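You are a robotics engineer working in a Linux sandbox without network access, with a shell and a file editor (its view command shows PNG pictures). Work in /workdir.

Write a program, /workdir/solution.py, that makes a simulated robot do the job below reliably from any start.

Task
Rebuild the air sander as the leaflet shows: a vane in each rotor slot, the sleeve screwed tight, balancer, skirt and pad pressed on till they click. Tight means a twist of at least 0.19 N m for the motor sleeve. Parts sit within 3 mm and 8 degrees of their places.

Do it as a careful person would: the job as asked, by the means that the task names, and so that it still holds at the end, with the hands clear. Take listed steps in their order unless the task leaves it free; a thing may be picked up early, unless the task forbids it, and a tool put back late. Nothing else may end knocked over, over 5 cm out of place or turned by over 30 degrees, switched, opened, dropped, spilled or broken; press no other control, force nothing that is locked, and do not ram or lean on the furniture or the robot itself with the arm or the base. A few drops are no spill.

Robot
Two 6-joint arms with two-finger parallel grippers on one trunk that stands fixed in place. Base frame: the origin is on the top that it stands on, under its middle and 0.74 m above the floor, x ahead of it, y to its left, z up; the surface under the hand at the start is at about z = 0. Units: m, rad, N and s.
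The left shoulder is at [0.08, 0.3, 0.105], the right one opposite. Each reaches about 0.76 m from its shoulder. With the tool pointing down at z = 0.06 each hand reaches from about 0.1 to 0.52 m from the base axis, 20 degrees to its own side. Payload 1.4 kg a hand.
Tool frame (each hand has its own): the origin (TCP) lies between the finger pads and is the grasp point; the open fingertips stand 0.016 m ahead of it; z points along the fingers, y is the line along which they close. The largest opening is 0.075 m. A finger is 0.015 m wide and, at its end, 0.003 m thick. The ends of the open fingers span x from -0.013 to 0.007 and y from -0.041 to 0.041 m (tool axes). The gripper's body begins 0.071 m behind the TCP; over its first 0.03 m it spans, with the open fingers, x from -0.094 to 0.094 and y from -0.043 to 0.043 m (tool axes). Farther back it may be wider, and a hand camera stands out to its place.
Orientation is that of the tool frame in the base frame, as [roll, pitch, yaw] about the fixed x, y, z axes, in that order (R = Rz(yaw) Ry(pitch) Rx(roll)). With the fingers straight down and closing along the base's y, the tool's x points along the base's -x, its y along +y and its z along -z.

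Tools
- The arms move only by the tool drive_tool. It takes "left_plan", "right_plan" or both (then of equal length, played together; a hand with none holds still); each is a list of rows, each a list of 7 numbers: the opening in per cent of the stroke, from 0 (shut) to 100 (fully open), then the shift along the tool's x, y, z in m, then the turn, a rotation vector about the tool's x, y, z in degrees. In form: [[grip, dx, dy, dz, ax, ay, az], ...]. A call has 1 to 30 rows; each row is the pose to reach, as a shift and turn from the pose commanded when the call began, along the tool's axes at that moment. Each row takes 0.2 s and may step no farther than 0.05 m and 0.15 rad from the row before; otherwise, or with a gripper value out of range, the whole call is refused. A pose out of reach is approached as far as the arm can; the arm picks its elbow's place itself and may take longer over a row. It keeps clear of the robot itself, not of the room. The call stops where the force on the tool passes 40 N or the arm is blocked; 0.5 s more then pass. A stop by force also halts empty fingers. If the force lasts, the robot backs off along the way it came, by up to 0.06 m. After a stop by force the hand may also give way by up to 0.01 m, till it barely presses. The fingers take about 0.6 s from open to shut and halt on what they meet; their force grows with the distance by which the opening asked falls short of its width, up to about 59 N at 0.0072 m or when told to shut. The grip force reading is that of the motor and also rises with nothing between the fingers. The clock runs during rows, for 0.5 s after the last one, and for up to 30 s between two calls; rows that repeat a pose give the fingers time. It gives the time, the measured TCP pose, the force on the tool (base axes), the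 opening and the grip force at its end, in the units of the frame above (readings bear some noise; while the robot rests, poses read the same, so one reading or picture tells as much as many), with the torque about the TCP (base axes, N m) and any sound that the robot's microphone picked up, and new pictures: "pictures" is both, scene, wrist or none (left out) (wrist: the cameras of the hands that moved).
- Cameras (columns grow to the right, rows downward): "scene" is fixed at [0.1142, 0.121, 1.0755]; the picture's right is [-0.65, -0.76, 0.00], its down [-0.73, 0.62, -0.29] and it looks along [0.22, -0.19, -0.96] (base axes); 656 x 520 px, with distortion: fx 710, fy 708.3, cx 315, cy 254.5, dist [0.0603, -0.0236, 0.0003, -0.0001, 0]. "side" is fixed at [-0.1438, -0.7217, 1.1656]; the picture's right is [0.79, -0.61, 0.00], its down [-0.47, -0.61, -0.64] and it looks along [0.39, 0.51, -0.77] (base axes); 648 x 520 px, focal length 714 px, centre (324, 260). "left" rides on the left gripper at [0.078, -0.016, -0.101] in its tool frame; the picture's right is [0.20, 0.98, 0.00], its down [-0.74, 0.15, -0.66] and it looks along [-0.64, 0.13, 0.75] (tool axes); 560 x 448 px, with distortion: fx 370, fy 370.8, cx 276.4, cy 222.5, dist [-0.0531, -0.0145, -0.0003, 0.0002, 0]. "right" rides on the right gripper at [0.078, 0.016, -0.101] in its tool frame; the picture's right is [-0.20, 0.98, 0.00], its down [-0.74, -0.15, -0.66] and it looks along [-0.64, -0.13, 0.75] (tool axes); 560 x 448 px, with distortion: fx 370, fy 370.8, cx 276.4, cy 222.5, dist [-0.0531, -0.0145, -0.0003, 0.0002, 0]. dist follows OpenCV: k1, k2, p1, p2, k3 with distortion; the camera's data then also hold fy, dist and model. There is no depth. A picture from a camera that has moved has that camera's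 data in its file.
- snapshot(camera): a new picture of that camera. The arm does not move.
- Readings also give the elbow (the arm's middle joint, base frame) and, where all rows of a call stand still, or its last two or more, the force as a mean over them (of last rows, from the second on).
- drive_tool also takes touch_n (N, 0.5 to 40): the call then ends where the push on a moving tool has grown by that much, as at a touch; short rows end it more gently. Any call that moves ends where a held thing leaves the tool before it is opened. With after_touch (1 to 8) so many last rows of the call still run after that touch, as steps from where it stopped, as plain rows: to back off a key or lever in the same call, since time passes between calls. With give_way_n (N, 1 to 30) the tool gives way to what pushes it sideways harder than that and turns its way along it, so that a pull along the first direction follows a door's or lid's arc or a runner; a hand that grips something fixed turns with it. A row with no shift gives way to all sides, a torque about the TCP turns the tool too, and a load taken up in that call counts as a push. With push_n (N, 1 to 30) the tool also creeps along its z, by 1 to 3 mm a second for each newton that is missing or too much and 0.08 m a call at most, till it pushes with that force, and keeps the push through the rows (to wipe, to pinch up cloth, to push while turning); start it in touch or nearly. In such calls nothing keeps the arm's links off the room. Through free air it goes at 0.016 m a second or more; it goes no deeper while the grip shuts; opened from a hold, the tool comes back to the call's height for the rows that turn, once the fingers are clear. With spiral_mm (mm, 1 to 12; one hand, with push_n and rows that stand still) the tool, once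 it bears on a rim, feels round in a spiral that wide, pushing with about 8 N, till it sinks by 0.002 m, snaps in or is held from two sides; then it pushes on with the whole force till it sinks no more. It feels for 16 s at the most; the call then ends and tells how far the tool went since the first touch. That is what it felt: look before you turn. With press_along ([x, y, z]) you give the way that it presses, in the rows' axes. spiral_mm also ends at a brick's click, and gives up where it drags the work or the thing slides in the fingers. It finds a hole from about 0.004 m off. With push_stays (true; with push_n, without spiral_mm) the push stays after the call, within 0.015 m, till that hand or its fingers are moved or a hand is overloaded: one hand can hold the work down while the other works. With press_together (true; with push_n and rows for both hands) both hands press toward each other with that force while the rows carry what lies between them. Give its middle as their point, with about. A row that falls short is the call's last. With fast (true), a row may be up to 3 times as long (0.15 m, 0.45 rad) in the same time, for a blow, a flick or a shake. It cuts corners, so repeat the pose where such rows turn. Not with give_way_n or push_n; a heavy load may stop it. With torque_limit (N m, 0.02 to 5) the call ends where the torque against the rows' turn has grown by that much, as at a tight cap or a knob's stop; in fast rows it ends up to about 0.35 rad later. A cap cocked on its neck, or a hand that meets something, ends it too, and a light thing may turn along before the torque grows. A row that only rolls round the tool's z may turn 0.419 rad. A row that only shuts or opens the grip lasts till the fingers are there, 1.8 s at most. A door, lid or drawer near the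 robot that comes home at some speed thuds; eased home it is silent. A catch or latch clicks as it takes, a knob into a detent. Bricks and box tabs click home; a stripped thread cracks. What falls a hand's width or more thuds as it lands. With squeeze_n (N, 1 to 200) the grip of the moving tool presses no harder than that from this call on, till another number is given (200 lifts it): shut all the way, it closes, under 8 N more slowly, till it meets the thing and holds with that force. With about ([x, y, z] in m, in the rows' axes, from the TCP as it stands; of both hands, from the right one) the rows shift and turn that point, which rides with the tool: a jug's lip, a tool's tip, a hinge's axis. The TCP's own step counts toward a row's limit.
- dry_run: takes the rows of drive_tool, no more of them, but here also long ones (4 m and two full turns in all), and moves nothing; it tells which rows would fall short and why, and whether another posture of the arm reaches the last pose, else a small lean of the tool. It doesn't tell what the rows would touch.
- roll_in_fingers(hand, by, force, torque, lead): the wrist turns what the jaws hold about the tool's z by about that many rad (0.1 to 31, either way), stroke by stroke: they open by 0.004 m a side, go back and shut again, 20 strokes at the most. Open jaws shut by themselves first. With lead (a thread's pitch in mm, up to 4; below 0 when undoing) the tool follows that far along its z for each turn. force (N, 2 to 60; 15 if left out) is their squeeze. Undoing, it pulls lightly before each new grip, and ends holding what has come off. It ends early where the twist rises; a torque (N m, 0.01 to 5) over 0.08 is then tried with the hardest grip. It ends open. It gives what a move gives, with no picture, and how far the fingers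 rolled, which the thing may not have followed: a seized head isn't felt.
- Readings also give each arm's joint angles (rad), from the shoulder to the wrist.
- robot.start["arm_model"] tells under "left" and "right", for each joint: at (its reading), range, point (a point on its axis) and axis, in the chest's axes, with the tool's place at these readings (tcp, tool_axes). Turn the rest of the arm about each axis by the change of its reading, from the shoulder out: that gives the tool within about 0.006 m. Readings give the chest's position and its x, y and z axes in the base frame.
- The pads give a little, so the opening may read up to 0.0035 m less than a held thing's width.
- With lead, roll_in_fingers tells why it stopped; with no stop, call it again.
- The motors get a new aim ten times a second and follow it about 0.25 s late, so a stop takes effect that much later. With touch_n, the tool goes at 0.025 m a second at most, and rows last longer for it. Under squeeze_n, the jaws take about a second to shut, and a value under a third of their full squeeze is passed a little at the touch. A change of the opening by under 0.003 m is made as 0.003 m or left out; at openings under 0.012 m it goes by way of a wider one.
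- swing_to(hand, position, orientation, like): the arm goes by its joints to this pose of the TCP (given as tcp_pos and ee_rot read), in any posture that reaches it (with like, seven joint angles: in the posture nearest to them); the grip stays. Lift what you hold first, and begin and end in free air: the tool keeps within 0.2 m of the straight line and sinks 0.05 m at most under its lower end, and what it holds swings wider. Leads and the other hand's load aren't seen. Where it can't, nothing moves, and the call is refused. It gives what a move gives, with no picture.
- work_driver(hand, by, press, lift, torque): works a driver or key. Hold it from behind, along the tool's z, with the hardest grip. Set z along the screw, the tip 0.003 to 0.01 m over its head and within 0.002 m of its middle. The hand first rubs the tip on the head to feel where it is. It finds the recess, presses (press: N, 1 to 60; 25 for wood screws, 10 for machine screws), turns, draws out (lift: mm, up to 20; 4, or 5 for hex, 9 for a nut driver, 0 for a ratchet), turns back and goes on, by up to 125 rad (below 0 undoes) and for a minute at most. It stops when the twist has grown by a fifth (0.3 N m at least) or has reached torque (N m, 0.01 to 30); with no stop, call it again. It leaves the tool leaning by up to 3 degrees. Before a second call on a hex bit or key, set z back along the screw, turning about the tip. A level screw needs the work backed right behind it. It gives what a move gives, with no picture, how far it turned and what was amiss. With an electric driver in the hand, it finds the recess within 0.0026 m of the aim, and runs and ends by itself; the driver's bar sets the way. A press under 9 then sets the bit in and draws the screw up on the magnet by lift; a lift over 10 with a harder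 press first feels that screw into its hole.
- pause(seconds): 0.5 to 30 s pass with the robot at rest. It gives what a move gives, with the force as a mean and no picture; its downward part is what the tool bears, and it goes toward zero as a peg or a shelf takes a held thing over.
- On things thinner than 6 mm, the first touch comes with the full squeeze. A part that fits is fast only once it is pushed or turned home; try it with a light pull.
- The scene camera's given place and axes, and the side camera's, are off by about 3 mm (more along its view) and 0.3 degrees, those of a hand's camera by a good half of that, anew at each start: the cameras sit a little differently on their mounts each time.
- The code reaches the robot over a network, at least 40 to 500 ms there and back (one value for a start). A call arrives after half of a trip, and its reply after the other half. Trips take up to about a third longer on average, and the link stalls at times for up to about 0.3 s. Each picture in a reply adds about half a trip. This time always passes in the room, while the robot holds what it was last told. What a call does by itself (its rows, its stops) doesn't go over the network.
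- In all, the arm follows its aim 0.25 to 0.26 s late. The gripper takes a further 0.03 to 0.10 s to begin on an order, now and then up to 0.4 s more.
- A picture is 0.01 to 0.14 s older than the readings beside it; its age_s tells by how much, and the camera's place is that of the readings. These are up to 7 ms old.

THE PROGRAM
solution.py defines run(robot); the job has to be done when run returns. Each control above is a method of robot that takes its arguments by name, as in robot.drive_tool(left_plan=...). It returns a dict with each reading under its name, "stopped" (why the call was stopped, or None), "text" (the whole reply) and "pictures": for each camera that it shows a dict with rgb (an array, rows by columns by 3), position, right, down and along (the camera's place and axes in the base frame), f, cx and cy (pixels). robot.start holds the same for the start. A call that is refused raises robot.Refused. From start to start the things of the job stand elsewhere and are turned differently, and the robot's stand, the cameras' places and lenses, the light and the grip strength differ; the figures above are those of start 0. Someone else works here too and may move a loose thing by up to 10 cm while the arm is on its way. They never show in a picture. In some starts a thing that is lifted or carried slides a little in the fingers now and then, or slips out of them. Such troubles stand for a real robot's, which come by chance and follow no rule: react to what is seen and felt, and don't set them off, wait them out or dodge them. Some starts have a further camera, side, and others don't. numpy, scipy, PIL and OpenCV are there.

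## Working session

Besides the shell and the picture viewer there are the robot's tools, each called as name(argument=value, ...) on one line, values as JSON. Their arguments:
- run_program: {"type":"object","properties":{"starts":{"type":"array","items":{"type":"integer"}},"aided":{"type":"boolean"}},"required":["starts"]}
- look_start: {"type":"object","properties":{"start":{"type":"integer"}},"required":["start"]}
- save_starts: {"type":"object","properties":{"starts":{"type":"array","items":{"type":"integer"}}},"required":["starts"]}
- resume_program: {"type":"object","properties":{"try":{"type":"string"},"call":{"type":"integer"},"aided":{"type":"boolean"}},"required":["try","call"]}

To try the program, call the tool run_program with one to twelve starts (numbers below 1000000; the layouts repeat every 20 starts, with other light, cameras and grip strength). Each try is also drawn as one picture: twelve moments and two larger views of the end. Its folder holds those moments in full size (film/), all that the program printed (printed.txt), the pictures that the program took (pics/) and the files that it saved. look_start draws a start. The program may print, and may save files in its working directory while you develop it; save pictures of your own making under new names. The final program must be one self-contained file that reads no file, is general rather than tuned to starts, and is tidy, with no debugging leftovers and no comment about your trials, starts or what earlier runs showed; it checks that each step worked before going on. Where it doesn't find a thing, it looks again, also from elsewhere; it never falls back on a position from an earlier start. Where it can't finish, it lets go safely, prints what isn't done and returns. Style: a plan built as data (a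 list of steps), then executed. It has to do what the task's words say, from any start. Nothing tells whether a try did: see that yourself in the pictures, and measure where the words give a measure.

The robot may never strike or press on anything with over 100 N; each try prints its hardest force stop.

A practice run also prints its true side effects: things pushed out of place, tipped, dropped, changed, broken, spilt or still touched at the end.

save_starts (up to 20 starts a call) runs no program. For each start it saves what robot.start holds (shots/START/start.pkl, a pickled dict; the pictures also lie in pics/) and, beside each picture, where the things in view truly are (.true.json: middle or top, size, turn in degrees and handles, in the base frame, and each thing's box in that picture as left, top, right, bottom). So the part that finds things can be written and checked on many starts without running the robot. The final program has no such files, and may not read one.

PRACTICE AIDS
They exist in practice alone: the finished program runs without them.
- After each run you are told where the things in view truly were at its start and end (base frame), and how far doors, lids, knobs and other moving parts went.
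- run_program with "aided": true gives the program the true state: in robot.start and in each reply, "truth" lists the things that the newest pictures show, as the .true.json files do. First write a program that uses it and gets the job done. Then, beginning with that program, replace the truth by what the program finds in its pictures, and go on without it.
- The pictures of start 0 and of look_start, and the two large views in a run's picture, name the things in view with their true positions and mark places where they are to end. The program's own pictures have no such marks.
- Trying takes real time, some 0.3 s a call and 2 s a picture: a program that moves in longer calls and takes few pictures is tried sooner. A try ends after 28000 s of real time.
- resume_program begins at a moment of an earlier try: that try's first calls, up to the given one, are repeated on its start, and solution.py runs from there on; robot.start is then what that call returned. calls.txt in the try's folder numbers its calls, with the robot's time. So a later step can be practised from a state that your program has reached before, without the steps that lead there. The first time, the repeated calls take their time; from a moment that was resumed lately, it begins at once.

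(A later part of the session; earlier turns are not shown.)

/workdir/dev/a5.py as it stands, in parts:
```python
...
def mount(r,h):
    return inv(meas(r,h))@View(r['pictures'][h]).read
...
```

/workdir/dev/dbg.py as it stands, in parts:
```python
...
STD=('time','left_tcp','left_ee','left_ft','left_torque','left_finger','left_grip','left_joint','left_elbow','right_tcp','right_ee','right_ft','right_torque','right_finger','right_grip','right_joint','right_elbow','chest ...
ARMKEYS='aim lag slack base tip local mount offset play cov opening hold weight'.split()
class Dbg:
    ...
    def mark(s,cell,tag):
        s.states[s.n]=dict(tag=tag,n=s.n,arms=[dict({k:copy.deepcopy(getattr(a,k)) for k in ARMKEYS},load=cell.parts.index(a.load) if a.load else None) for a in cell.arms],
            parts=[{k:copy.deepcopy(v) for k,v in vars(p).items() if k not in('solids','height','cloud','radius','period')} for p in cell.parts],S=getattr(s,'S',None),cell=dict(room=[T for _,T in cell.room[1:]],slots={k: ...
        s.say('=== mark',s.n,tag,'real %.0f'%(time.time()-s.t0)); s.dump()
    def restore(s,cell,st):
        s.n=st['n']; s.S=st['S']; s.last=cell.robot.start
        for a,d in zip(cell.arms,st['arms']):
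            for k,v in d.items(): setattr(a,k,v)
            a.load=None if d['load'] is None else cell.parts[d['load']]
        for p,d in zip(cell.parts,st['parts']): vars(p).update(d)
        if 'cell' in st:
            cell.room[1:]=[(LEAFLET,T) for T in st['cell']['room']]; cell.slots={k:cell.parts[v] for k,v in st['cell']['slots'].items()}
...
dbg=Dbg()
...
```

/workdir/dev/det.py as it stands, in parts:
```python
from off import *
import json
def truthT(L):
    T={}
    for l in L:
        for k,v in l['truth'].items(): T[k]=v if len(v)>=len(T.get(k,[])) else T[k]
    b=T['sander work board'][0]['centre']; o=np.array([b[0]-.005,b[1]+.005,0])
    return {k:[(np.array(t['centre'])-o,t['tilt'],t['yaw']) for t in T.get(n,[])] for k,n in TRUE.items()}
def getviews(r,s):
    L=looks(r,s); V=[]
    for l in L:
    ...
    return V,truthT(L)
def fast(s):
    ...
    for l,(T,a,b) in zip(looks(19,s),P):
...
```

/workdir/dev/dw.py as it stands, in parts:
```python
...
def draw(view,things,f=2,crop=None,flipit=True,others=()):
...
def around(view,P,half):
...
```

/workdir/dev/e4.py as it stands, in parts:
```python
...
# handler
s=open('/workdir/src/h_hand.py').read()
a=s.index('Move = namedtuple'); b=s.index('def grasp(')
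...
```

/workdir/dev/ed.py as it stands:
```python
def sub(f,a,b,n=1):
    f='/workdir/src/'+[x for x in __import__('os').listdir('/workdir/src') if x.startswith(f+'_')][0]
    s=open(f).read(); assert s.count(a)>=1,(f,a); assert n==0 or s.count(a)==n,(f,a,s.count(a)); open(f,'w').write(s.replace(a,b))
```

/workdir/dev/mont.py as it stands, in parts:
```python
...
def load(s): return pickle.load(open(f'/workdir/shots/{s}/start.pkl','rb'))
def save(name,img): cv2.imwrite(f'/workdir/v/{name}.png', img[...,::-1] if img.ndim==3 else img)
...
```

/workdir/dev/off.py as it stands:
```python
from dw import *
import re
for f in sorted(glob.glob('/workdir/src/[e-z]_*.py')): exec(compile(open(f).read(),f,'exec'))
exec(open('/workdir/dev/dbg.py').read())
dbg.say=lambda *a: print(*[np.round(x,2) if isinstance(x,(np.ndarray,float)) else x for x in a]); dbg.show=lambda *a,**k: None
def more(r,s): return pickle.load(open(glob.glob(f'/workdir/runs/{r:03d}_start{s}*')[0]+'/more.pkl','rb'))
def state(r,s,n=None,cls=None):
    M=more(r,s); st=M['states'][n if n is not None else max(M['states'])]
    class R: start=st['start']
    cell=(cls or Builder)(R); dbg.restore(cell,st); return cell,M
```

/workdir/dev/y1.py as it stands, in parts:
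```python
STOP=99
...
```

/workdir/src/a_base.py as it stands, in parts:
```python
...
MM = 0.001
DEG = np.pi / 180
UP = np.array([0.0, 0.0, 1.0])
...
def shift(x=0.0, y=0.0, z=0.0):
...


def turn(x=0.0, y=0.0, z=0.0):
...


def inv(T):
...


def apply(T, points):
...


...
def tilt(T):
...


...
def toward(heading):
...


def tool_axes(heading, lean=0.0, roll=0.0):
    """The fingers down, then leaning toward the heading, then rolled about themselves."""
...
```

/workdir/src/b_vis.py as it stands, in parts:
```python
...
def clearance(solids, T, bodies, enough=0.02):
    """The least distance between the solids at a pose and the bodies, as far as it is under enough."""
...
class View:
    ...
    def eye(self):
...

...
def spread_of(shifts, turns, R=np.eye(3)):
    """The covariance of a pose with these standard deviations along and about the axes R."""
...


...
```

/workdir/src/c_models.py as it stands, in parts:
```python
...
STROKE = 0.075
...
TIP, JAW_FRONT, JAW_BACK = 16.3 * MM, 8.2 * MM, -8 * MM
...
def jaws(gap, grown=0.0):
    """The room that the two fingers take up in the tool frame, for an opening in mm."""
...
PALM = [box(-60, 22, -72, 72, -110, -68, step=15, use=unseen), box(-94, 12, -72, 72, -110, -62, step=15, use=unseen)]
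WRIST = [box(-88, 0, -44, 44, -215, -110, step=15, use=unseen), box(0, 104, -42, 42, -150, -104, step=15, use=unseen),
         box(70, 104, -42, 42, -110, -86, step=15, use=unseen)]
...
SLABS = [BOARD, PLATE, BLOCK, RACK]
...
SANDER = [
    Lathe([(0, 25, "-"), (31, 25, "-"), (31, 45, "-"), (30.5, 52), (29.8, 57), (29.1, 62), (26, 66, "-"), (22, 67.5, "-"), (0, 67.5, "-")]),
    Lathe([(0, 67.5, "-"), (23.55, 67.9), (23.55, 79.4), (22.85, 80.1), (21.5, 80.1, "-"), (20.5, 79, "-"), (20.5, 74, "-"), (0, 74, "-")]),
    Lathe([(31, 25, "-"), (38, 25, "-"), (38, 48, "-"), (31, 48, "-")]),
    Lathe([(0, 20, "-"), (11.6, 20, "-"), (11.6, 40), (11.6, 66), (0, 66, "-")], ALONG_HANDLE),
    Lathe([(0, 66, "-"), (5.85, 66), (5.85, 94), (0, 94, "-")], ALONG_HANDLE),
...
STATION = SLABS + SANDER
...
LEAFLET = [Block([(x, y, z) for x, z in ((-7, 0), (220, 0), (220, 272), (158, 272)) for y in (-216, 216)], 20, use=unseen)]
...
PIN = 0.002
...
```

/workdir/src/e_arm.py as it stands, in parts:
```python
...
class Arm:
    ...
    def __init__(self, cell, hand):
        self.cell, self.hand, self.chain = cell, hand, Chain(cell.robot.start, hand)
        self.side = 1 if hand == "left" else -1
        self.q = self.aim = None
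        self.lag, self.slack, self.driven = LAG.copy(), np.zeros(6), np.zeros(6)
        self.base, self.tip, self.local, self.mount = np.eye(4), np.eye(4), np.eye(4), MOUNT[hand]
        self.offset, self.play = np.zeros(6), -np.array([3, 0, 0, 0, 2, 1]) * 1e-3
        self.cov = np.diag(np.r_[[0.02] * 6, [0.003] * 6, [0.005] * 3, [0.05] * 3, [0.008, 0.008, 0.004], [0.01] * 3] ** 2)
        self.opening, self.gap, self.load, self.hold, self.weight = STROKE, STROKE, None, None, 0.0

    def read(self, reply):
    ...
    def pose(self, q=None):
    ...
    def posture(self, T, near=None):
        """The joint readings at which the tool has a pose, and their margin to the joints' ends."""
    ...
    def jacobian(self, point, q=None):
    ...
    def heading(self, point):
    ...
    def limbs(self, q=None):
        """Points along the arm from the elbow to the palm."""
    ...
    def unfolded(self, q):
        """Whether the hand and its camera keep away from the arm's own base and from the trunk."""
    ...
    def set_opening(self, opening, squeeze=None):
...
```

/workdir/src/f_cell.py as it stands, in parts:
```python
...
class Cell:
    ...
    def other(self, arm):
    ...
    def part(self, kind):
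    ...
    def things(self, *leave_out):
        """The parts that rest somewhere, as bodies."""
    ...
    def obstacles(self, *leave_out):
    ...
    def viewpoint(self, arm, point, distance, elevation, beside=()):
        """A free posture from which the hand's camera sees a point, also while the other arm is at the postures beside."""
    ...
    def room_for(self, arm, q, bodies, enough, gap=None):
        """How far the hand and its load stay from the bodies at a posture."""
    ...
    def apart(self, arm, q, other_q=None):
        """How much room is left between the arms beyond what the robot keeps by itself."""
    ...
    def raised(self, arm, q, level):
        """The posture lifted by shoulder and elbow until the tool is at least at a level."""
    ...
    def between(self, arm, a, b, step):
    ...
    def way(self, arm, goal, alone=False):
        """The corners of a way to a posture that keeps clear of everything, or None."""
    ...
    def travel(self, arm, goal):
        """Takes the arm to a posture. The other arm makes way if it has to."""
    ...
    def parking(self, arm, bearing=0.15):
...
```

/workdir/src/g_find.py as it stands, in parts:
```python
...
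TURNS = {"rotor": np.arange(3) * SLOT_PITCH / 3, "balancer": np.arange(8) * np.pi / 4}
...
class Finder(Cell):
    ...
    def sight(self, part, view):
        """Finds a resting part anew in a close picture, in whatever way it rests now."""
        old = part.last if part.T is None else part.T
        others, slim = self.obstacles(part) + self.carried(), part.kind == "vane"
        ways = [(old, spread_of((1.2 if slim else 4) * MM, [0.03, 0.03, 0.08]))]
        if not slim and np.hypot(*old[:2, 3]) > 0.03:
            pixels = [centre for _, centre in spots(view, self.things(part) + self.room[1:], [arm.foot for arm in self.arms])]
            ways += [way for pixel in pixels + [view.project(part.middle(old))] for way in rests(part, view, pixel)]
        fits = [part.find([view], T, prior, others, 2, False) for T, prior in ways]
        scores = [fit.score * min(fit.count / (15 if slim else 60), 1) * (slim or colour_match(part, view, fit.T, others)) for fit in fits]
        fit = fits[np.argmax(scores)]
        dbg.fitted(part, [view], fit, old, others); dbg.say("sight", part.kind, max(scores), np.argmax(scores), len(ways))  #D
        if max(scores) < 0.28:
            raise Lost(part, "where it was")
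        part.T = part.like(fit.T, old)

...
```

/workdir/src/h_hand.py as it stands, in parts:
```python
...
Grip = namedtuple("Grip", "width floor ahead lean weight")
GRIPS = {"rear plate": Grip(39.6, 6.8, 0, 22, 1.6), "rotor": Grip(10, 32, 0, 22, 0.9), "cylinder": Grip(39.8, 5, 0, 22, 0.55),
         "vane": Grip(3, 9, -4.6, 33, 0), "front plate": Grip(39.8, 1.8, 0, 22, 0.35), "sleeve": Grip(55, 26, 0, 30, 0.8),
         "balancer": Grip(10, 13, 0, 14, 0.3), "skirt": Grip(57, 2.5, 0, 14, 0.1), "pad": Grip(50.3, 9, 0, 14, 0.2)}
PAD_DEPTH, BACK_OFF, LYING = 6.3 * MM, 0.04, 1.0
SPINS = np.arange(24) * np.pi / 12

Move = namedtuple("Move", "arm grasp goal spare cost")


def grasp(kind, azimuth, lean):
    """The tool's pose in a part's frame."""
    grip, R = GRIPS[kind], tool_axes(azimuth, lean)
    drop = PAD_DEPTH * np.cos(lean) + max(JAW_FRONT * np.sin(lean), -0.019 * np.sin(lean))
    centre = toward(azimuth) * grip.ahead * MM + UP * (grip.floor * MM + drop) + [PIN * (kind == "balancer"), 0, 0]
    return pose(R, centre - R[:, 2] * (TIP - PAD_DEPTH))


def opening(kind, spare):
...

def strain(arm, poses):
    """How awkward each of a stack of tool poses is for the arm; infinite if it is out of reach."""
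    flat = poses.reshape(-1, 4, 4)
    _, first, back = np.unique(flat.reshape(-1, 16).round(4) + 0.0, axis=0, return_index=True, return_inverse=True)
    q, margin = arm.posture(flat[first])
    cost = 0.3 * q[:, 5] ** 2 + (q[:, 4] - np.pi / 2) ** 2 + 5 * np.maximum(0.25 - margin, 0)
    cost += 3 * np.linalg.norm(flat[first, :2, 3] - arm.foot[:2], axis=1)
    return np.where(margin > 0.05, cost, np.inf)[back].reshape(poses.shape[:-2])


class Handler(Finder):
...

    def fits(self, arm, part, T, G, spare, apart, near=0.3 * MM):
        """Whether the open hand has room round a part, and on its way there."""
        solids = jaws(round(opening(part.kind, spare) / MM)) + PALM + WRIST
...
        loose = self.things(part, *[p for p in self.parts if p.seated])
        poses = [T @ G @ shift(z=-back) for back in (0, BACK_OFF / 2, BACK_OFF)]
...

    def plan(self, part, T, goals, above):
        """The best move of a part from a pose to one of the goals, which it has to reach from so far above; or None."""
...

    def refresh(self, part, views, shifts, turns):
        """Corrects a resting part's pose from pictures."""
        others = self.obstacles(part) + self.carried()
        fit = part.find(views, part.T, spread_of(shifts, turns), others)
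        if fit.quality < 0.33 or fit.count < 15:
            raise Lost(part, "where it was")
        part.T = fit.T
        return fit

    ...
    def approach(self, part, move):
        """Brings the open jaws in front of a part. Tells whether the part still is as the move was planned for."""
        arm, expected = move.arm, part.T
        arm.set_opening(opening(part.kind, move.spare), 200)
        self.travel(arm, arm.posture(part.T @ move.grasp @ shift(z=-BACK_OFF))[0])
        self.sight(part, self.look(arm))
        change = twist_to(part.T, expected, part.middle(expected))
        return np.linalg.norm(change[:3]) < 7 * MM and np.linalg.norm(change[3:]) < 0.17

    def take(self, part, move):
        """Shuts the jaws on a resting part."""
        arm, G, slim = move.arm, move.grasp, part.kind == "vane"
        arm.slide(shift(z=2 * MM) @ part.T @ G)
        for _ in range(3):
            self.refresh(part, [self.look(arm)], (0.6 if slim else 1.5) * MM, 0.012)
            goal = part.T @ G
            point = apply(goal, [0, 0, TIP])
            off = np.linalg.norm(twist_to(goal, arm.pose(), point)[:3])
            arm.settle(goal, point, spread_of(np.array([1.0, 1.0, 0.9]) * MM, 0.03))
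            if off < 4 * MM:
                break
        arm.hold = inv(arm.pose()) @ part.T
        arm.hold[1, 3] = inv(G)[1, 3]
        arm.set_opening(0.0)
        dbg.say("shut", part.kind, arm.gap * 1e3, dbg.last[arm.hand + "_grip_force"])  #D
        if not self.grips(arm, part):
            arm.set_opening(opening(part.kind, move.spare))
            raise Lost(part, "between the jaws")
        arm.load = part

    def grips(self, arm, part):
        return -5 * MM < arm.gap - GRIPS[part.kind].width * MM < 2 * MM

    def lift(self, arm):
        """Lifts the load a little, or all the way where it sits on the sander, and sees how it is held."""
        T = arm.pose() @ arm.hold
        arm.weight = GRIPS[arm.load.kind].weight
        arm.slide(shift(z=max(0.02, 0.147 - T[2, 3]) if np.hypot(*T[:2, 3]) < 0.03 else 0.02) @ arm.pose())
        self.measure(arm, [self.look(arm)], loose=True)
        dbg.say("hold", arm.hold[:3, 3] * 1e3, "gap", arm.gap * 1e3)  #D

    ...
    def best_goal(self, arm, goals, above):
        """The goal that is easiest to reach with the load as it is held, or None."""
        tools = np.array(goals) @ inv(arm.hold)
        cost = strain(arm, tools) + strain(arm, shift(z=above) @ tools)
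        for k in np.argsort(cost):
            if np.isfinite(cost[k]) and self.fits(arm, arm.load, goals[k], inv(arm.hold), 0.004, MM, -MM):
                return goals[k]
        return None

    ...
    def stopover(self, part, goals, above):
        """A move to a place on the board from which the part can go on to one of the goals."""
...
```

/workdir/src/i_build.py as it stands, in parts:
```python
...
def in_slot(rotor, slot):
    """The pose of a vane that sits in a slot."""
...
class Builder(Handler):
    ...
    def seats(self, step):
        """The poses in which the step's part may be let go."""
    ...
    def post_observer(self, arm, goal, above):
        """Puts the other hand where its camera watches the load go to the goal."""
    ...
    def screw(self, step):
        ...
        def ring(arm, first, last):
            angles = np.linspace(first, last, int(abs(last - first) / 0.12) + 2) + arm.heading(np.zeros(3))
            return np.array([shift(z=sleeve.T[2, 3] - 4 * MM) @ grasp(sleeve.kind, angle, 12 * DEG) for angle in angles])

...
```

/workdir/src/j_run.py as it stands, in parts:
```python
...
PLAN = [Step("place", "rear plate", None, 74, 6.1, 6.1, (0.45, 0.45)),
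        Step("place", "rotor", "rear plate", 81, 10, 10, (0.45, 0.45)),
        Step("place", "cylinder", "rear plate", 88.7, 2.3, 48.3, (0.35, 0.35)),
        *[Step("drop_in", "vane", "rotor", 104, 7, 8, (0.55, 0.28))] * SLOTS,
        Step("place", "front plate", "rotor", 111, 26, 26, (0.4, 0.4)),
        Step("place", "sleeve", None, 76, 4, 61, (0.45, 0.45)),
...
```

```bash
cd /workdir/dev; cat > p1.py <<'E'
from det import *
say=dbg.say; dbg.say=lambda *a:None
for s in map(int,sys.argv[1:]):
    cell,M=state(19,s); Ts,L=pickle.load(open(f'/tmp/found{s}.pkl','rb')); cell.room[1:]=[(LEAFLET,L)]; t0=time.time()
    for p,T in zip(cell.parts,Ts): p.T=T
    out=[]
    for st in PLAN:
        if st.action=='screw': cell.part('sleeve').T=shift(z=.0705); continue
        p=[p for p in cell.parts if p.kind==st.kind and not p.seated][0]; above=(st.clear+10)*MM; goals=cell.seats(st)
        if st.kind=='vane':
            a=cell.arms[0].heading(np.zeros(3))+np.pi; cell.slots={}; goals=[shift(z=.013)@in_slot(shift(z=.081)@turn(z=a+d),0)@turn(z=f) for d in (.9,) for f in (0,np.pi)]
        m=cell.plan(p,p.T,goals,above); tag=''
        if not m:
            try:
                m0=cell.stopover(p,goals,above); tag=f'STOP({m0.arm.hand[0]}{np.arccos(-m0.grasp[2,2])/DEG:.0f})'; p.T=m0.goal; m=cell.plan(p,p.T,goals,above)
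            except Failed as f: out.append(p.kind+' NONE'); p.T=goals[0]; p.seated=True; continue
        arm=m.arm; q=arm.posture(p.T@m.grasp@shift(z=-BACK_OFF))[0]
        for b in cell.arms: b.q=cell.parking(b)
        arm.gap=opening(p.kind,m.spare)
        if cell.way(arm,q) is None: tag+='!w1'
        arm.q=arm.posture(shift(z=.02)@p.T@m.grasp)[0]; arm.load=p; arm.hold=inv(m.grasp); arm.gap=GRIPS[p.kind].width*MM
        g=cell.best_goal(arm,goals,above)
        if g is None: tag+='!goal'; g=m.goal
        o=cell.other(arm); beside=[arm.posture(shift(z=z)@g@inv(arm.hold))[0] for z in (0,above)]
        try:
            qo=cell.viewpoint(o,g[:3,3]+UP*above/2,.2,.5,beside)
            if cell.way(o,qo) is None: tag+='!w2'
            o.q=qo
        except Failed: tag+='!view'
        if cell.way(arm,beside[1]) is None: tag+='!w3'
        out.append(f'{p.kind[:4]} {arm.hand[0]}{np.arccos(-m.grasp[2,2])/DEG:.0f}{"n" if m.spare<.01 else ""}{tag}'); arm.load=None; arm.gap=STROKE
        p.T=g if st.kind!='vane' else shift(z=-.013)@g; p.seated=True
    print(s,', '.join(out),f'{time.time()-t0:.0f}s',flush=True)
E
export OMP_NUM_THREADS=1 OPENBLAS_NUM_THREADS=1; (timeout 550 python3 p1.py 20 21 22 23 24 29 > o3.txt &  timeout 550 python3 p1.py 26 27 31 37 38 39 > o4.txt; wait); cat o3.txt o4.txt
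```

```text
20 rear r22, roto r22, cyli l22, vane l33, vane l33, vane l33, vane l33, vane l33, fron r22!w2!w3, slee r30, bala r22, skir r22, pad r22 15s
21 rear l22!w3, roto l22, cyli l22, vane l33, vane l33, vane l33, vane l33, vane l33, fron l22!w2!w3, slee l30, bala r30, skir r30, pad r30 15s
22 rear l22!w2, roto l22, cyli l22, vane l33, vane l33, vane l33, vane l33, vane l33, fron l22!w3, slee l30!w2!w3, bala r30!w2, skir r30!w2, pad r30!w2 16s
23 rear l22, roto r22, cyli l22, vane r33!w2!w3, vane r33!w2!w3, vane l33, vane l33, vane l33, fron r22!w3, slee r30, bala r22, skir r22, pad r22 14s
24 rear l22!w3, roto l22, cyli l22, vane l33, vane l33, vane l33, vane l33, vane l33, fron r22!w1!w3, slee r30, bala r30, skir r30, pad r30 16s
29 rear l22!w2!w3, roto l80!w3, cyli l22, vane l33, vane l33, vane l33, vane l33, vane l33, fron l22!w2!w3, slee l30!w2!w3, bala l22STOP(r14)!w1!w2!w3, skir r30, pad r30 20s
26 rear l22!w2!w3, roto l22, cyli l22, vane l33, vane l33, vane l33, vane l33, vane l33, fron l22!w2!w3, slee l30!w2!w3, bala r30STOP(r14), skir r30, pad r30 18s
27 rear l22!w1!w3, roto l22, cyli l22, vane l33, vane l33, vane l33, vane l33, vane l33, fron r30, slee l30!w2!w3, bala r30, skir r30, pad r30 15s
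31 rear l22!w1!w3, roto r22, cylinder NONE, vane l33, vane l33, vane l33, vane l33, vane l33, fron r22!w1!w3, slee r30, bala r22STOP(r2), skir r30, pad r30 20s
37 rear l22!w1!w3, roto l22, cyli l22, vane l33, vane l33, vane l33, vane l33, vane l33, fron l22!w2!w3, slee l30!w2, bala r30STOP(r14), skir r30, pad r30 19s
38 rear l22!w1!w3, roto l70, cyli l22, vane l33, vane l33, vane l33, vane l33, vane l33, fron l22!w3, slee r30, bala r22, skir r22, pad r22 15s
39 rear r22!w1!w3, rotor NONE, cyli l22, vane r33!w2!w3, vane l33, vane l33, vane l33, vane l33, fron r22!w1, slee r30, bala r22, skir r22, pad r22 26s
```

```bash
cd /workdir/dev; cat > why.py <<'E'
def why(self,arm,goal):
    bodies, ends = self.obstacles(), [arm.q, goal]
    rooms = [self.room_for(arm, q, bodies, 0.015) - 0.001 for q in ends]
    places = [arm.pose(q)[:3, 3] for q in ends]
    closest = min(0, self.apart(arm, arm.q) - 0.002); out=[]
    for level in (.1,.13,.16,.19,.22,.26):
        corners = [arm.q] + [self.raised(arm, q, level) for q in ends] + [goal]; bad=set()
        for i,(a,b) in enumerate(zip(corners, corners[1:])):
            for q in self.between(arm,a,b,.011):
                place = arm.pose(q)[:3, 3]
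                wanted = min(0.014, *[room + 0.12 * max(np.linalg.norm(place - p) + min(room, 0) * 3 - .06, 0) for room, p in zip(rooms, places)])
                if self.room_for(arm,q,bodies,max(wanted,0))<wanted: bad.add(f'r{i}')
                if arm.limbs(q)[:,2].min()<=.09: bad.add(f'l{i}')
                if self.apart(arm,q)<closest: bad.add(f'a{i}')
                if not(arm.unfolded(q) or not arm.unfolded(arm.q)): bad.add(f'u{i}')
        out.append(''.join(sorted(bad)))
    return '['+' '.join(out)+']'
E
python3 - <<'E'
s=open('/workdir/dev/p1.py').read()
s=s.replace("say=dbg.say;","exec(open('why.py').read()); say=dbg.say;").replace("tag+='!w1'","tag+='!w1'+why(cell,arm,q)").replace("tag+='!w2'","tag+='!w2'+why(cell,o,qo)").replace("tag+='!w3'","tag+='!w3'+why(cell,arm,beside[1])")
s=s.replace("print(s,', '.join(out)","print(s,', '.join(o for o in out if '!' in o or 'NONE' in o or 'STOP' in o)")
open('/workdir/dev/p1.py','w').write(s)
E
export OMP_NUM_THREADS=1 OPENBLAS_NUM_THREADS=1; (timeout 550 python3 p1.py 20 22 23 > o3.txt &  timeout 550 python3 p1.py 27 31 > o4.txt; wait); cat o3.txt o4.txt; python3 -c "
from det import *
cell,M=state(19,20); print(cell.arms[0].chain.range.T, cell.parking(cell.arms[0]))"
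```

```text
20 fron r22!w2[a1 a1 a1 a1 a1a2 a2]!w3[a0a1r1 a0a1r1 a0a1 a0a1 a0a1 a0a1] 14s
22 rear l22!w2[a1 a1 a1 a1a2 a1a2 a1a2], fron l22!w3[r1 u0u1 u0u1 u0u1 u0u1 u0u1], slee l30!w2[a1 a1 a1a2 a1a2 a1a2 a1a2]!w3[a0r1 a0r1 a0r1 a0a1r1 a0 a0], bala r30!w2[u1 u1 u1 u1 u1u2 u1u2], skir r30!w2[u1 u1 u1 u1u2 u1u2 u1u2], pad r30!w2[u1 u1 u1 u1 u1 u1u2] 15s
23 vane r33!w2[a1 a1 a1a2 a1a2 a1a2 a2]!w3[a0a1r1 a0a1r1 a0a1 a0a1 a0 a0], vane r33!w2[a1 a1 a1a2 a1a2 a1a2 a2]!w3[a0a1 a0a1 a0a1 a0a1 a0a1 a0], fron r22!w3[a1r1 a1 a1 a1u0 a1u0u1 u0u1] 20s
27 rear l22!w1[u1 u1u2 u1u2 u1u2 u1u2 u1u2]!w3[a1u0u1 u0u1 a1u0u1 a1u0u1 a1u0u1 u0u1], slee l30!w2[a1 a1 a1 a1a2 a1a2 a2]!w3[a0r1 r1 r1 r1 a0 a0a1] 18s
31 rear l22!w1[u1u2 u1u2 u1u2 u1u2 u1u2 u1u2]!w3[u0u1 u0u1 u0u1 u0u1 u0u1 u0u1], cylinder NONE, fron r22!w1[u1u2 u1u2 u1u2 u1u2 u1u2 u1u2]!w3[u0 u0u1 u0u1 u0u1 u0u1 u0u1], bala r22STOP(r2) 24s
[[-2.58 -1.54  0.03 -1.54  0.03 -2.06]
 [ 3.02  2.06  3.05  1.54  3.11  2.06]] [-0.14 -0.15  1.66  1.12  1.62 -0.06]
```

```bash
cd /workdir/dev; cat > e5.py <<'E'
from ed import sub
sub('f','''    def viewpoint(self, arm, point, distance, elevation, beside=()):
        """A free posture from which the hand's camera sees a point, also while the other arm is at the postures beside."""''','''    def aim_camera(self, arm, point, distance, elevation, beside=()):
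        """Takes the hand to where its camera sees a point and leaves the other arm room for the postures beside."""''')
sub('f','''        for q, margin in zip(*arm.posture(np.array(poses))):
            if margin > 0.04 and self.room_for(arm, q, self.obstacles(), 0.016) >= 0.016 and all(self.apart(arm, q, b) > 0.01 for b in beside):
                return q
''','''        free = (q for q, margin in zip(*arm.posture(np.array(poses)))
                if margin > 0.04 and self.room_for(arm, q, self.obstacles(), 0.016) >= 0.016 and all(self.apart(arm, q, b) > 0.01 for b in beside))
        arm.opening = STROKE
        for q in itertools.islice(free, 12):
            if self.way(arm, q, alone=not beside):
                return self.travel(arm, q)
''')
sub('f','''    def raised(self, arm, q, level):
        """The posture lifted by shoulder and elbow until the tool is at least at a level."""
        q, rise = q.copy(), max(level - arm.pose(q)[2, 3], 0)
        for _ in range(4):
            q[1:3] += np.linalg.lstsq(arm.jacobian(arm.pose(q)[:3, 3], q)[:3, 1:3], UP * rise / 4, rcond=None)[0]
''','''    def raised(self, arm, q, level, radius=0.0):
        """The posture lifted by shoulder and elbow until the tool is at least at a level, and so far from the arm's base."""
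        q, place = q.copy(), arm.pose(q)[:3, 3]
        rise = max(level - place[2], 0) * UP + max(radius - np.linalg.norm((place - arm.foot)[:2]), 0) * toward(arm.heading(place))
        for _ in range(4):
            q[1:3] += np.linalg.lstsq(arm.jacobian(arm.pose(q)[:3, 3], q)[:3, 1:3], rise / 4, rcond=None)[0]
''')
sub('f','.T) if rise else q','.T) if rise.any() else q')
sub('f','''        for lenience, level in itertools.product((0.005, 0.06), levels):
            corners = [arm.q] + [self.raised(arm, q, level) for q in ends] + [goal]''','''        for lenience, radius, level in itertools.product((0.005, 0.06), (0.0, 0.24, 0.29), levels):
            corners = [arm.q] + [self.raised(arm, q, level, radius) for q in ends] + [goal]''')
sub('g','self.travel(arm, self.viewpoint(arm, point, distance, elevation))','self.aim_camera(arm, point, distance, elevation)')
sub('g','''        arm.opening = STROKE
        views = self.look_at''','''        views = self.look_at''')
sub('g','''                    arm.opening = STROKE
''','')
sub('i','''    def post_observer(self, arm, goal, above):
        """Puts the other hand where its camera watches the load go to the goal."""
        beside = [arm.posture(shift(z=z) @ goal @ inv(arm.hold))[0] for z in (0, above)]
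        observer = self.other(arm)
        observer.opening = STROKE
        self.travel(observer, self.viewpoint(observer, goal[:3, 3] + UP * above / 2, 0.2, 0.5, beside))

''','')
sub('i','''        self.post_observer(arm, goal, above)
        self.travel(arm, arm.posture(shift(z=above) @ goal @ inv(arm.hold))[0])
''','''        postures = [arm.posture(shift(z=z) @ goal @ inv(arm.hold))[0] for z in (above, 0)]
        self.travel(arm, postures[0])
        self.aim_camera(self.other(arm), goal[:3, 3] + UP * above / 2, 0.2, 0.5, postures)
''')
sub('h','usual + np.array([0, 8, 16, -8, -16])','usual + np.array([0, 8, 16, -8, -16] + [24, 32] * int(tilt(T) > 0.15))')
sub('h','return np.where(margin > 0.05, cost, np.inf)','return np.where((margin > 0.05) & (flat[first, 2, 2] < -0.45), cost, np.inf)')
E
python3 e5.py; python3 - <<'E'
s=open('/workdir/dev/p1.py').read()
a=s.index("        o=cell.other(arm);"); b=s.index("        out.append(f'{p.kind[:4]}")
s=s[:a]+'''        o=cell.other(arm); beside=[arm.posture(shift(z=z)@g@inv(arm.hold))[0] for z in (above,0)]
        try: cell.travel(arm,beside[0])
        except Failed: tag+='!w3'+why(cell,arm,beside[0]); arm.q=beside[0]
        try: cell.aim_camera(o,g[:3,3]+UP*above/2,.2,.5,beside); tag+=' %.0f'%(np.linalg.norm(apply(o.pose(),o.mount[:3,3])-g[:3,3])*100)
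        except Failed: tag+='!view'
'''+s[b:]
s=s.replace("""        for b in cell.arms: b.q=cell.parking(b)
        arm.gap=opening(p.kind,m.spare)
        if cell.way(arm,q) is None: tag+='!w1'+why(cell,arm,q)""","""        arm.gap=opening(p.kind,m.spare)
        try: cell.travel(arm,q)
        except Failed: tag+='!w1'+why(cell,arm,q)""").replace("    out=[]\n","    out=[]\n    for b in cell.arms: b.q=cell.parking(b); b.follow=lambda path,b=b,**k: setattr(b,'q',path[-1])\n")
s=s.replace("o for o in out if '!' in o or 'NONE' in o or 'STOP' in o","out")
open('/workdir/dev/p1.py','w').write(s)
E
export OMP_NUM_THREADS=1 OPENBLAS_NUM_THREADS=1; (timeout 550 python3 p1.py 20 21 22 23 24 29 > o3.txt &  timeout 550 python3 p1.py 26 27 31 37 38 39 > o4.txt; wait); cat o3.txt o4.txt
```

```text
20 rear r22 28, roto r22 28, cyli l22 29, vane l33 28, vane l33 28, vane l33 28, vane l33 28, vane l33 28, fron r22 29, slee r30 29, bala r22 28, skir r22 29, pad r22 28 25s
21 rear l22 28, roto l22 28, cyli l22 29, vane l33 25, vane l33 25, vane l33 25, vane l33 25, vane l33 25, fron l22!view, slee l30 29, bala r30 28, skir r30 29, pad r30 28 42s
22 rear l22 28, roto l22 28, cyli l22 29, vane l33 28, vane l33 28, vane l33 28, vane l33 28, vane l33 28, fron l22 29, slee l30 29, bala r30 28, skir r30 29, pad r30 28 26s
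23 rear l22 25, roto r22 28, cyli l22 29, vane r33 28, vane r33 28, vane l33 28, vane l33 28, vane l33 28, fron r22 29, slee r30 29, bala r22 28, skir r22 29, pad r22 28 29s
24 rear l22 28, roto l22 28, cyli l22 29, vane l33 28, vane l33 28, vane l33 28, vane l33 28, vane l33 28, fron r22!w1[u1u2 u1u2 u1u2 u1u2 u1u2 a0u1u2] 28, slee r30 29, bala r30 28, skir r30 29, pad r30 28 27s
29 rear l22 28, roto l48STOP(l80) 28, cyli l22 29, vane l33 28, vane l33 28, vane l33 28, vane l33 28, vane l33 28, fron l22 29, slee l30 29, bala l22STOP(r14)!w1[a2 a2 a2 a2 a2 a2] 28, skir r30 29, pad r30 25 47s
26 rear l22 28, roto l22 28, cyli l22 29, vane l33 28, vane l33 28, vane l33 28, vane l33 28, vane l33 28, fron l22 28, slee l30 29, bala r30STOP(r14) 28, skir r30 29, pad r30 28 38s
27 rear l22 28, roto l22 28, cyli l22 29, vane l33 28, vane l33 28, vane l33 28, vane l33 28, vane l33 28, fron r30 29, slee l30 29, bala r30 28, skir r30 29, pad r30 28 30s
31 rear l22 25, roto r22 28, cyli l54 29, vane l33 25, vane l33 25, vane l33 25, vane l33 25, vane l33 25, fron r22 29, slee r30 29, bala r22STOP(r2) 28, skir r30 29, pad r30 28 32s
37 rear l22 28, roto l22 28, cyli l22 29, vane l33 28, vane l33 28, vane l33 28, vane l33 28, vane l33 28, fron l22 29, slee l30 29, bala r30STOP(r14) 25, skir r30 25, pad r30 28 29s
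38 rear l22 28, roto l48STOP(l70) 28, cyli l22 29, vane l33 28, vane l33 28, vane l33 28, vane l33 28, vane l33 28, fron l22 29, slee r30 29, bala r22 25, skir r22 25, pad r22 28 37s
39 rear r22 28, rotor NONE, cyli l22 25, vane r33 28, vane l33 28, vane l33 28, vane l33 28, vane l33 28, fron r22 29, slee r30 29, bala r22 25, skir r22 29, pad r22 28 42s
```

```bash
cd /workdir/dev; python3 - <<'E'
from ed import sub
sub('e','def unfolded(self, q):','def unfolded(self, q, lenience=0.0):')
sub('e','.min(-1) > 0.105) & (np.linalg.norm(points, axis=-1).min(-1) > 0.12)','.min(-1) > 0.108 - lenience) & (np.linalg.norm(points, axis=-1).min(-1) > 0.123 - lenience)')
sub('f','(arm.unfolded(q) or not arm.unfolded(arm.q))','(arm.unfolded(q, 0.012) or not arm.unfolded(arm.q, 0.01))')
E
cat > p2.py <<'E'
from det import *
s=39
cell,M=state(19,s); Ts,L=pickle.load(open(f'/tmp/found{s}.pkl','rb')); cell.room[1:]=[(LEAFLET,L)]
for p,T in zip(cell.parts,Ts): p.T=T
p=cell.part('rotor'); print(p.T, [a.foot for a in cell.arms]); T=p.T
for arm in cell.arms:
  for az in np.arctan2(T[2,1],T[2,0])+np.array([0,np.pi]):
    for l in (-110,-100,-90,-80,-70,48,60,70,80,90,100,110):
        G=grasp('rotor',az,l*DEG); P=T@G
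        if P[2,2]<0:
            q,m=arm.posture(P); print(arm.hand,l,q,round(float(m),2),[round(clearance(jaws(18)+PALM+WRIST,P,[([b],np.eye(4))])*1e3) for b in SLABS+SANDER+[]],round(clearance(jaws(18)+PALM+WRIST,P,cell.things(p))*1e3))
cell,V,tr=fast(39); save('a',np.hstack([draw(V[k],[(p.solids,T)],f=3,crop=around(V[k],T[:3,3],80)) for k in (0,1)]))
E
python3 p2.py
```

```text
[[ 0.    0.95  0.31  0.06]
 [ 0.02  0.31 -0.95  0.12]
 [-1.    0.01 -0.02  0.03]
 [ 0.    0.    0.    1.  ]] [array([-0.24,  0.31,  0.06]), array([-0.26, -0.29,  0.06])]
left -110 [0.46 0.23 2.04 0.6  1.3  2.36] -0.31 [4, -1, 19, 17, 20, 20, 20, 20, 20, 20] 20
left -100 [0.52 0.31 1.87 0.81 1.43 2.4 ] -0.34 [5, -2, 20, 20, 20, 20, 20, 20, 20, 20] 20
left -90 [0.57 0.42 1.67 1.03 1.54 2.45] -0.39 [6, -2, 20, 20, 20, 16, 20, 20, 20, 20] 20
left -80 [0.62 0.55 1.46 1.25 1.64 2.51] -0.45 [5, -2, 20, 20, 20, 11, 20, 20, 20, 20] 20
left -70 [0.67 0.71 1.22 1.49 1.73 2.57] -0.51 [4, -2, 20, 20, 16, 6, 20, 20, 20, 20] 20
left 48 [ 0.79  1.46  0.18  2.17  1.83 -0.37] -9.0 [1, -8, 20, 20, -2, -2, -1, 17, 20, -6] 20
left 60 [ 0.77  1.37  0.21  2.02  1.76 -0.44] -9.0 [3, -1, 20, 20, 1, -2, 7, 17, 20, 6] 20
left 70 [ 0.75  1.09  0.65  1.7   1.7  -0.49] -0.16 [4, -1, 20, 20, 7, -1, 18, 17, 20, 10] 20
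left 80 [ 0.72  0.86  1.02  1.41  1.62 -0.54] 0.13 [5, -1, 20, 20, 16, 5, 20, 20, 20, 13] 20
left 90 [ 0.68  0.67  1.28  1.17  1.54 -0.58] 0.36 [6, -1, 20, 20, 20, 15, 20, 20, 20, 20] 20
left 100 [ 0.64  0.52  1.51  0.96  1.44 -0.61] 0.58 [5, -1, 20, 20, 20, 20, 20, 20, 20, 20] 20
left 110 [ 0.59  0.38  1.72  0.75  1.33 -0.64] 0.79 [4, 0, 20, 20, 20, 20, 20, 20, 20, 20] 20
right -110 [ 0.97  1.36  0.15  1.89  1.84 -0.91] -9.0 [4, -1, 19, 17, 20, 20, 20, 20, 20, 20] 20
right -100 [ 0.93  1.31  0.16  1.81  1.71 -0.97] -9.0 [5, -2, 20, 20, 20, 20, 20, 20, 20, 20] 20
right -90 [ 0.88  1.23  0.27  1.68  1.57 -1.03] -9.0 [6, -2, 20, 20, 20, 16, 20, 20, 20, 20] 20
right -80 [ 0.82  1.    0.69  1.4   1.41 -1.08] 0.13 [5, -2, 20, 20, 20, 11, 20, 20, 20, 20] 20
right -70 [ 0.77  0.86  0.96  1.2   1.25 -1.11] 0.33 [4, -2, 20, 20, 16, 6, 20, 20, 20, 20] 20
right 48 [0.53 0.73 1.51 0.74 0.86 1.84] 0.22 [1, -8, 20, 20, -2, -2, -1, 17, 20, -6] 20
right 60 [0.58 0.72 1.4  0.9  1.06 1.86] 0.2 [3, -1, 20, 20, 1, -2, 7, 17, 20, 6] 20
right 70 [0.63 0.74 1.28 1.04 1.24 1.89] 0.17 [4, -1, 20, 20, 7, -1, 18, 17, 20, 10] 20
right 80 [0.69 0.79 1.13 1.19 1.4  1.93] 0.13 [5, -1, 20, 20, 16, 5, 20, 20, 20, 13] 20
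right 90 [0.75 0.88 0.93 1.37 1.57 1.98] 0.08 [6, -1, 20, 20, 20, 15, 20, 20, 20, 20] 20
right 100 [0.81 1.05 0.6  1.61 1.72 2.05] -0.08 [5, -1, 20, 20, 20, 20, 20, 20, 20, 20] 20
right 110 [0.87 1.3  0.13 1.94 1.86 2.12] -9.0 [4, 0, 20, 20, 20, 20, 20, 20, 20, 20] 20
```

View /workdir/v/a.png

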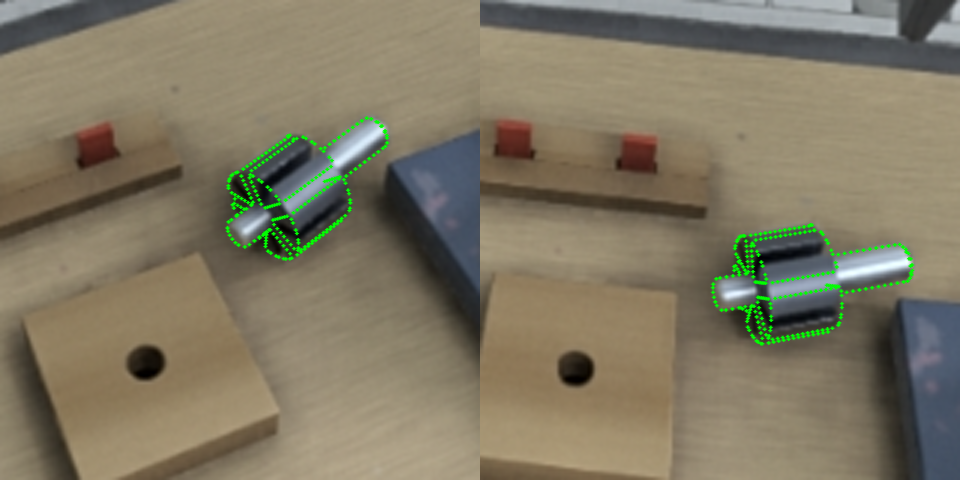

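```bash
cd /workdir/dev; cat > e6.py <<'E'
from ed import sub
s=open('/workdir/src/h_hand.py').read()
a=s.index('def grasp('); b=s.index('def strain(')
s=s[:a]+'''def grasp(grip, azimuth, lean):
    """The tool's pose in a part's frame."""
    R = tool_axes(azimuth, lean)
    drop = PAD_DEPTH * np.cos(lean) + JAW_FRONT * abs(np.sin(lean))
    centre = toward(azimuth) * grip.ahead * MM + UP * (grip.floor * MM + drop) + [PIN * (grip is GRIPS["balancer"]), 0, 0]
    return pose(R, centre - R[:, 2] * (TIP - PAD_DEPTH))


def opening(grip, spare):
    return min(grip.width * MM + spare, STROKE)


'''+s[b:]
a=s.index('    def fits(self'); b=s.index('    def refresh(self')
s=s[:a]+'''    def fits(self, part, T, G, gap, apart, near=0.3 * MM):
        """Whether the open hand has room round a part, and on its way there."""
        solids = jaws(round(gap / MM)) + PALM + WRIST
        fixed = [(STATION, np.eye(4))] + self.room + [(p.solids, p.T) for p in self.parts if p.seated and p is not part]
        loose = self.things(part, *[p for p in self.parts if p.seated])
        poses = [T @ G @ shift(z=-back) for back in (0, BACK_OFF / 2, BACK_OFF)]
        return all(clearance(solids, P, fixed, near) >= near and clearance(solids, P, loose, apart) >= apart for P in poses)

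    def plan(self, part, T, goals, above):
        """The best move of a part from a pose to one of the goals, which it has to reach from so far above; or None."""
        grip = GRIPS[part.kind]
        if part.kind == "vane":
            choices = list(itertools.product([grip], (0, np.pi), (grip.lean, grip.lean + 4)))
        elif tilt(T) > LYING:
            azimuths = np.arctan2(T[2, 1], T[2, 0]) + np.array([0, np.pi])
            choices = list(itertools.product([grip], azimuths, (48, 54, 60, 70, 80, 90)))
            choices += itertools.product([ROTOR_BODY] if part.kind == "rotor" else [], azimuths, (-100, -90, -80, 80, 90, 100))
        else:
            choices = list(itertools.product([grip], SPINS, grip.lean + np.array([0, 8, 16, -8, -16] + [24, 32] * int(tilt(T) > 0.15))))
        grasps = np.array([grasp(grip, azimuth, lean * DEG) for grip, azimuth, lean in choices])
        moves = []
        for arm in self.arms:
            cost = np.maximum(strain(arm, T @ grasps), strain(arm, T @ grasps @ shift(z=-BACK_OFF)))
            cost += [abs(abs(lean) - grip.lean) * 0.03 for grip, _, lean in choices]
            some = np.flatnonzero(np.isfinite(cost))
            if len(some):
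                there = np.array(goals)[None] @ grasps[some, None]
                cost = cost[some, None] + strain(arm, there) + strain(arm, shift(z=above) @ there)
                moves += [(cost[i, k], arm, some[i], k) for i, k in np.argwhere(np.isfinite(cost))]
        moves.sort(key=lambda move: move[0])
        for spare, apart in ((0.018, 4 * MM), (0.008, 1 * MM)):
            can_pick = functools.cache(lambda i: self.fits(part, T, grasps[i], opening(choices[i][0], spare), apart))
            for cost, arm, i, k in moves:
                grip = choices[i][0]
                if can_pick(i) and self.fits(part, goals[k], grasps[i], opening(grip, 0.009), 2 * MM):
                    return Move(arm, grip, grasps[i], goals[k], spare, cost + (spare < 0.01))
        return None

'''+s[b:]
s=s.replace('"arm grasp goal spare cost"','"arm grip grasp goal spare cost"').replace('PAD_DEPTH, BACK_OFF, LYING','ROTOR_BODY = Grip(28, 11.8, 0, 90, 0.9)\nPAD_DEPTH, BACK_OFF, LYING')
s=s.replace('opening(part.kind, move.spare)','opening(move.grip, move.spare)').replace('opening(part.kind, spare)','opening(arm.grip, spare)')
s=s.replace('''        arm.set_opening(0.0)
''','''        arm.grip = move.grip
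        arm.set_opening(0.0)
''').replace('self.grips(arm, part)','self.grips(arm)').replace('def grips(self, arm, part)','def grips(self, arm)').replace('GRIPS[part.kind].width * MM < 2','arm.grip.width * MM < 2').replace('GRIPS[arm.load.kind].weight','arm.grip.weight')
s=s.replace('self.fits(arm, arm.load, goals[k], inv(arm.hold), 0.004, MM, -MM)','self.fits(arm.load, goals[k], inv(arm.hold), opening(arm.grip, 0.004), MM, -MM)')
open('/workdir/src/h_hand.py','w').write(s)
sub('i','self.grips(arm, part)','self.grips(arm)')
sub('i','grasp(sleeve.kind, angle','grasp(GRIPS[sleeve.kind], angle')
sub('e','''        self.opening, self.gap, self.load, self.hold, self.weight = STROKE, STROKE, None, None, 0.0''','''        self.opening, self.gap = STROKE, STROKE
        self.load, self.grip, self.hold, self.weight = None, None, None, 0.0''')
sub('g','''        ways = [(old, spread_of((1.2 if slim else 4) * MM, [0.03, 0.03, 0.08]))]
        if not slim and np.hypot(*old[:2, 3]) > 0.03:
''','''        ways = [(old, spread_of((1.2 if slim else 4) * MM, [0.03, 0.03, 0.08]))]
        if not slim and np.hypot(*old[:2, 3]) > 0.03:
            ways += [(old @ turn(z=angle), spread_of(4 * MM, [0.05, 0.05, 0.2], old[:3, :3])) for angle in TURNS.get(part.kind, [])]
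''')
s=open('dbg.py').read().replace("hold weight'","hold weight grip'").replace("copy.deepcopy(getattr(a,k)) for k in ARMKEYS}","(tuple(a.grip) if k=='grip' and a.grip else copy.deepcopy(getattr(a,k))) for k in ARMKEYS}").replace("            a.load=None if","            a.grip=Grip(*d['grip']) if d.get('grip') else None\n            a.load=None if"); open('dbg.py','w').write(s)
s=open('p1.py').read().replace("opening(p.kind,m.spare)","opening(m.grip,m.spare)").replace("arm.gap=GRIPS[p.kind].width*MM","arm.gap=m.grip.width*MM; arm.grip=m.grip").replace("except Failed: tag+='!view'","except Failed: tag+='!view'+str(arm.q)+str(o.q)+str(cell.apart(arm,arm.q))"); open('p1.py','w').write(s)
E
python3 e6.py; export OMP_NUM_THREADS=1 OPENBLAS_NUM_THREADS=1; (timeout 550 python3 p1.py 21 24 > o3.txt &  timeout 550 python3 p1.py 38 39 29 > o4.txt; wait); cat o3.txt o4.txt
```

```text
21 rear l22 28, roto l22 28, cyli l22 29, vane l33 25, vane l33 25, vane l33 25, vane l33 25, vane l33 25, fron l22!view[ 0.69  0.34  1.26  1.19  1.51 -0.1 ][ 0.29  0.28  1.64  1.1   0.64 -1.36]0.004448762869505456, slee l30 29, bala r30 28, skir r30 29, pad r30 28 43s
24 rear l22 28, roto l22 28, cyli l22 29, vane l33 28, vane l33 28, vane l33 28, vane l33 28, vane l33 28, fron r22 29, slee r30 25, bala r30 28, skir r30 29, pad r30 28 39s
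38 rear l22 28, roto l48STOP(l90) 28, cyli l22 29, vane l33 28, vane l33 28, vane l33 28, vane l33 28, vane l33 28, fron l22 29, slee r30 29, bala r22 25, skir r22 28, pad r22 28 55s
39 rear r22 28, roto l60STOP(l90) 28, cyli l22 25, vane r33 28, vane l33 28, vane l33 28, vane l33 28, vane l33 28, fron r22 29, slee r30 29, bala r22 25, skir r22 29, pad r22 28 51s
29 rear l22 28, roto l48STOP(l90) 28, cyli l22 29, vane l33 28, vane l33 28, vane l33 28, vane l33 28, vane l33 28, fron l22 29, slee l30 29, bala l22STOP(r14)!w1[a2 a2 a2 a2 a2 a2] 28, skir r30 29, pad r30 25 32s
```

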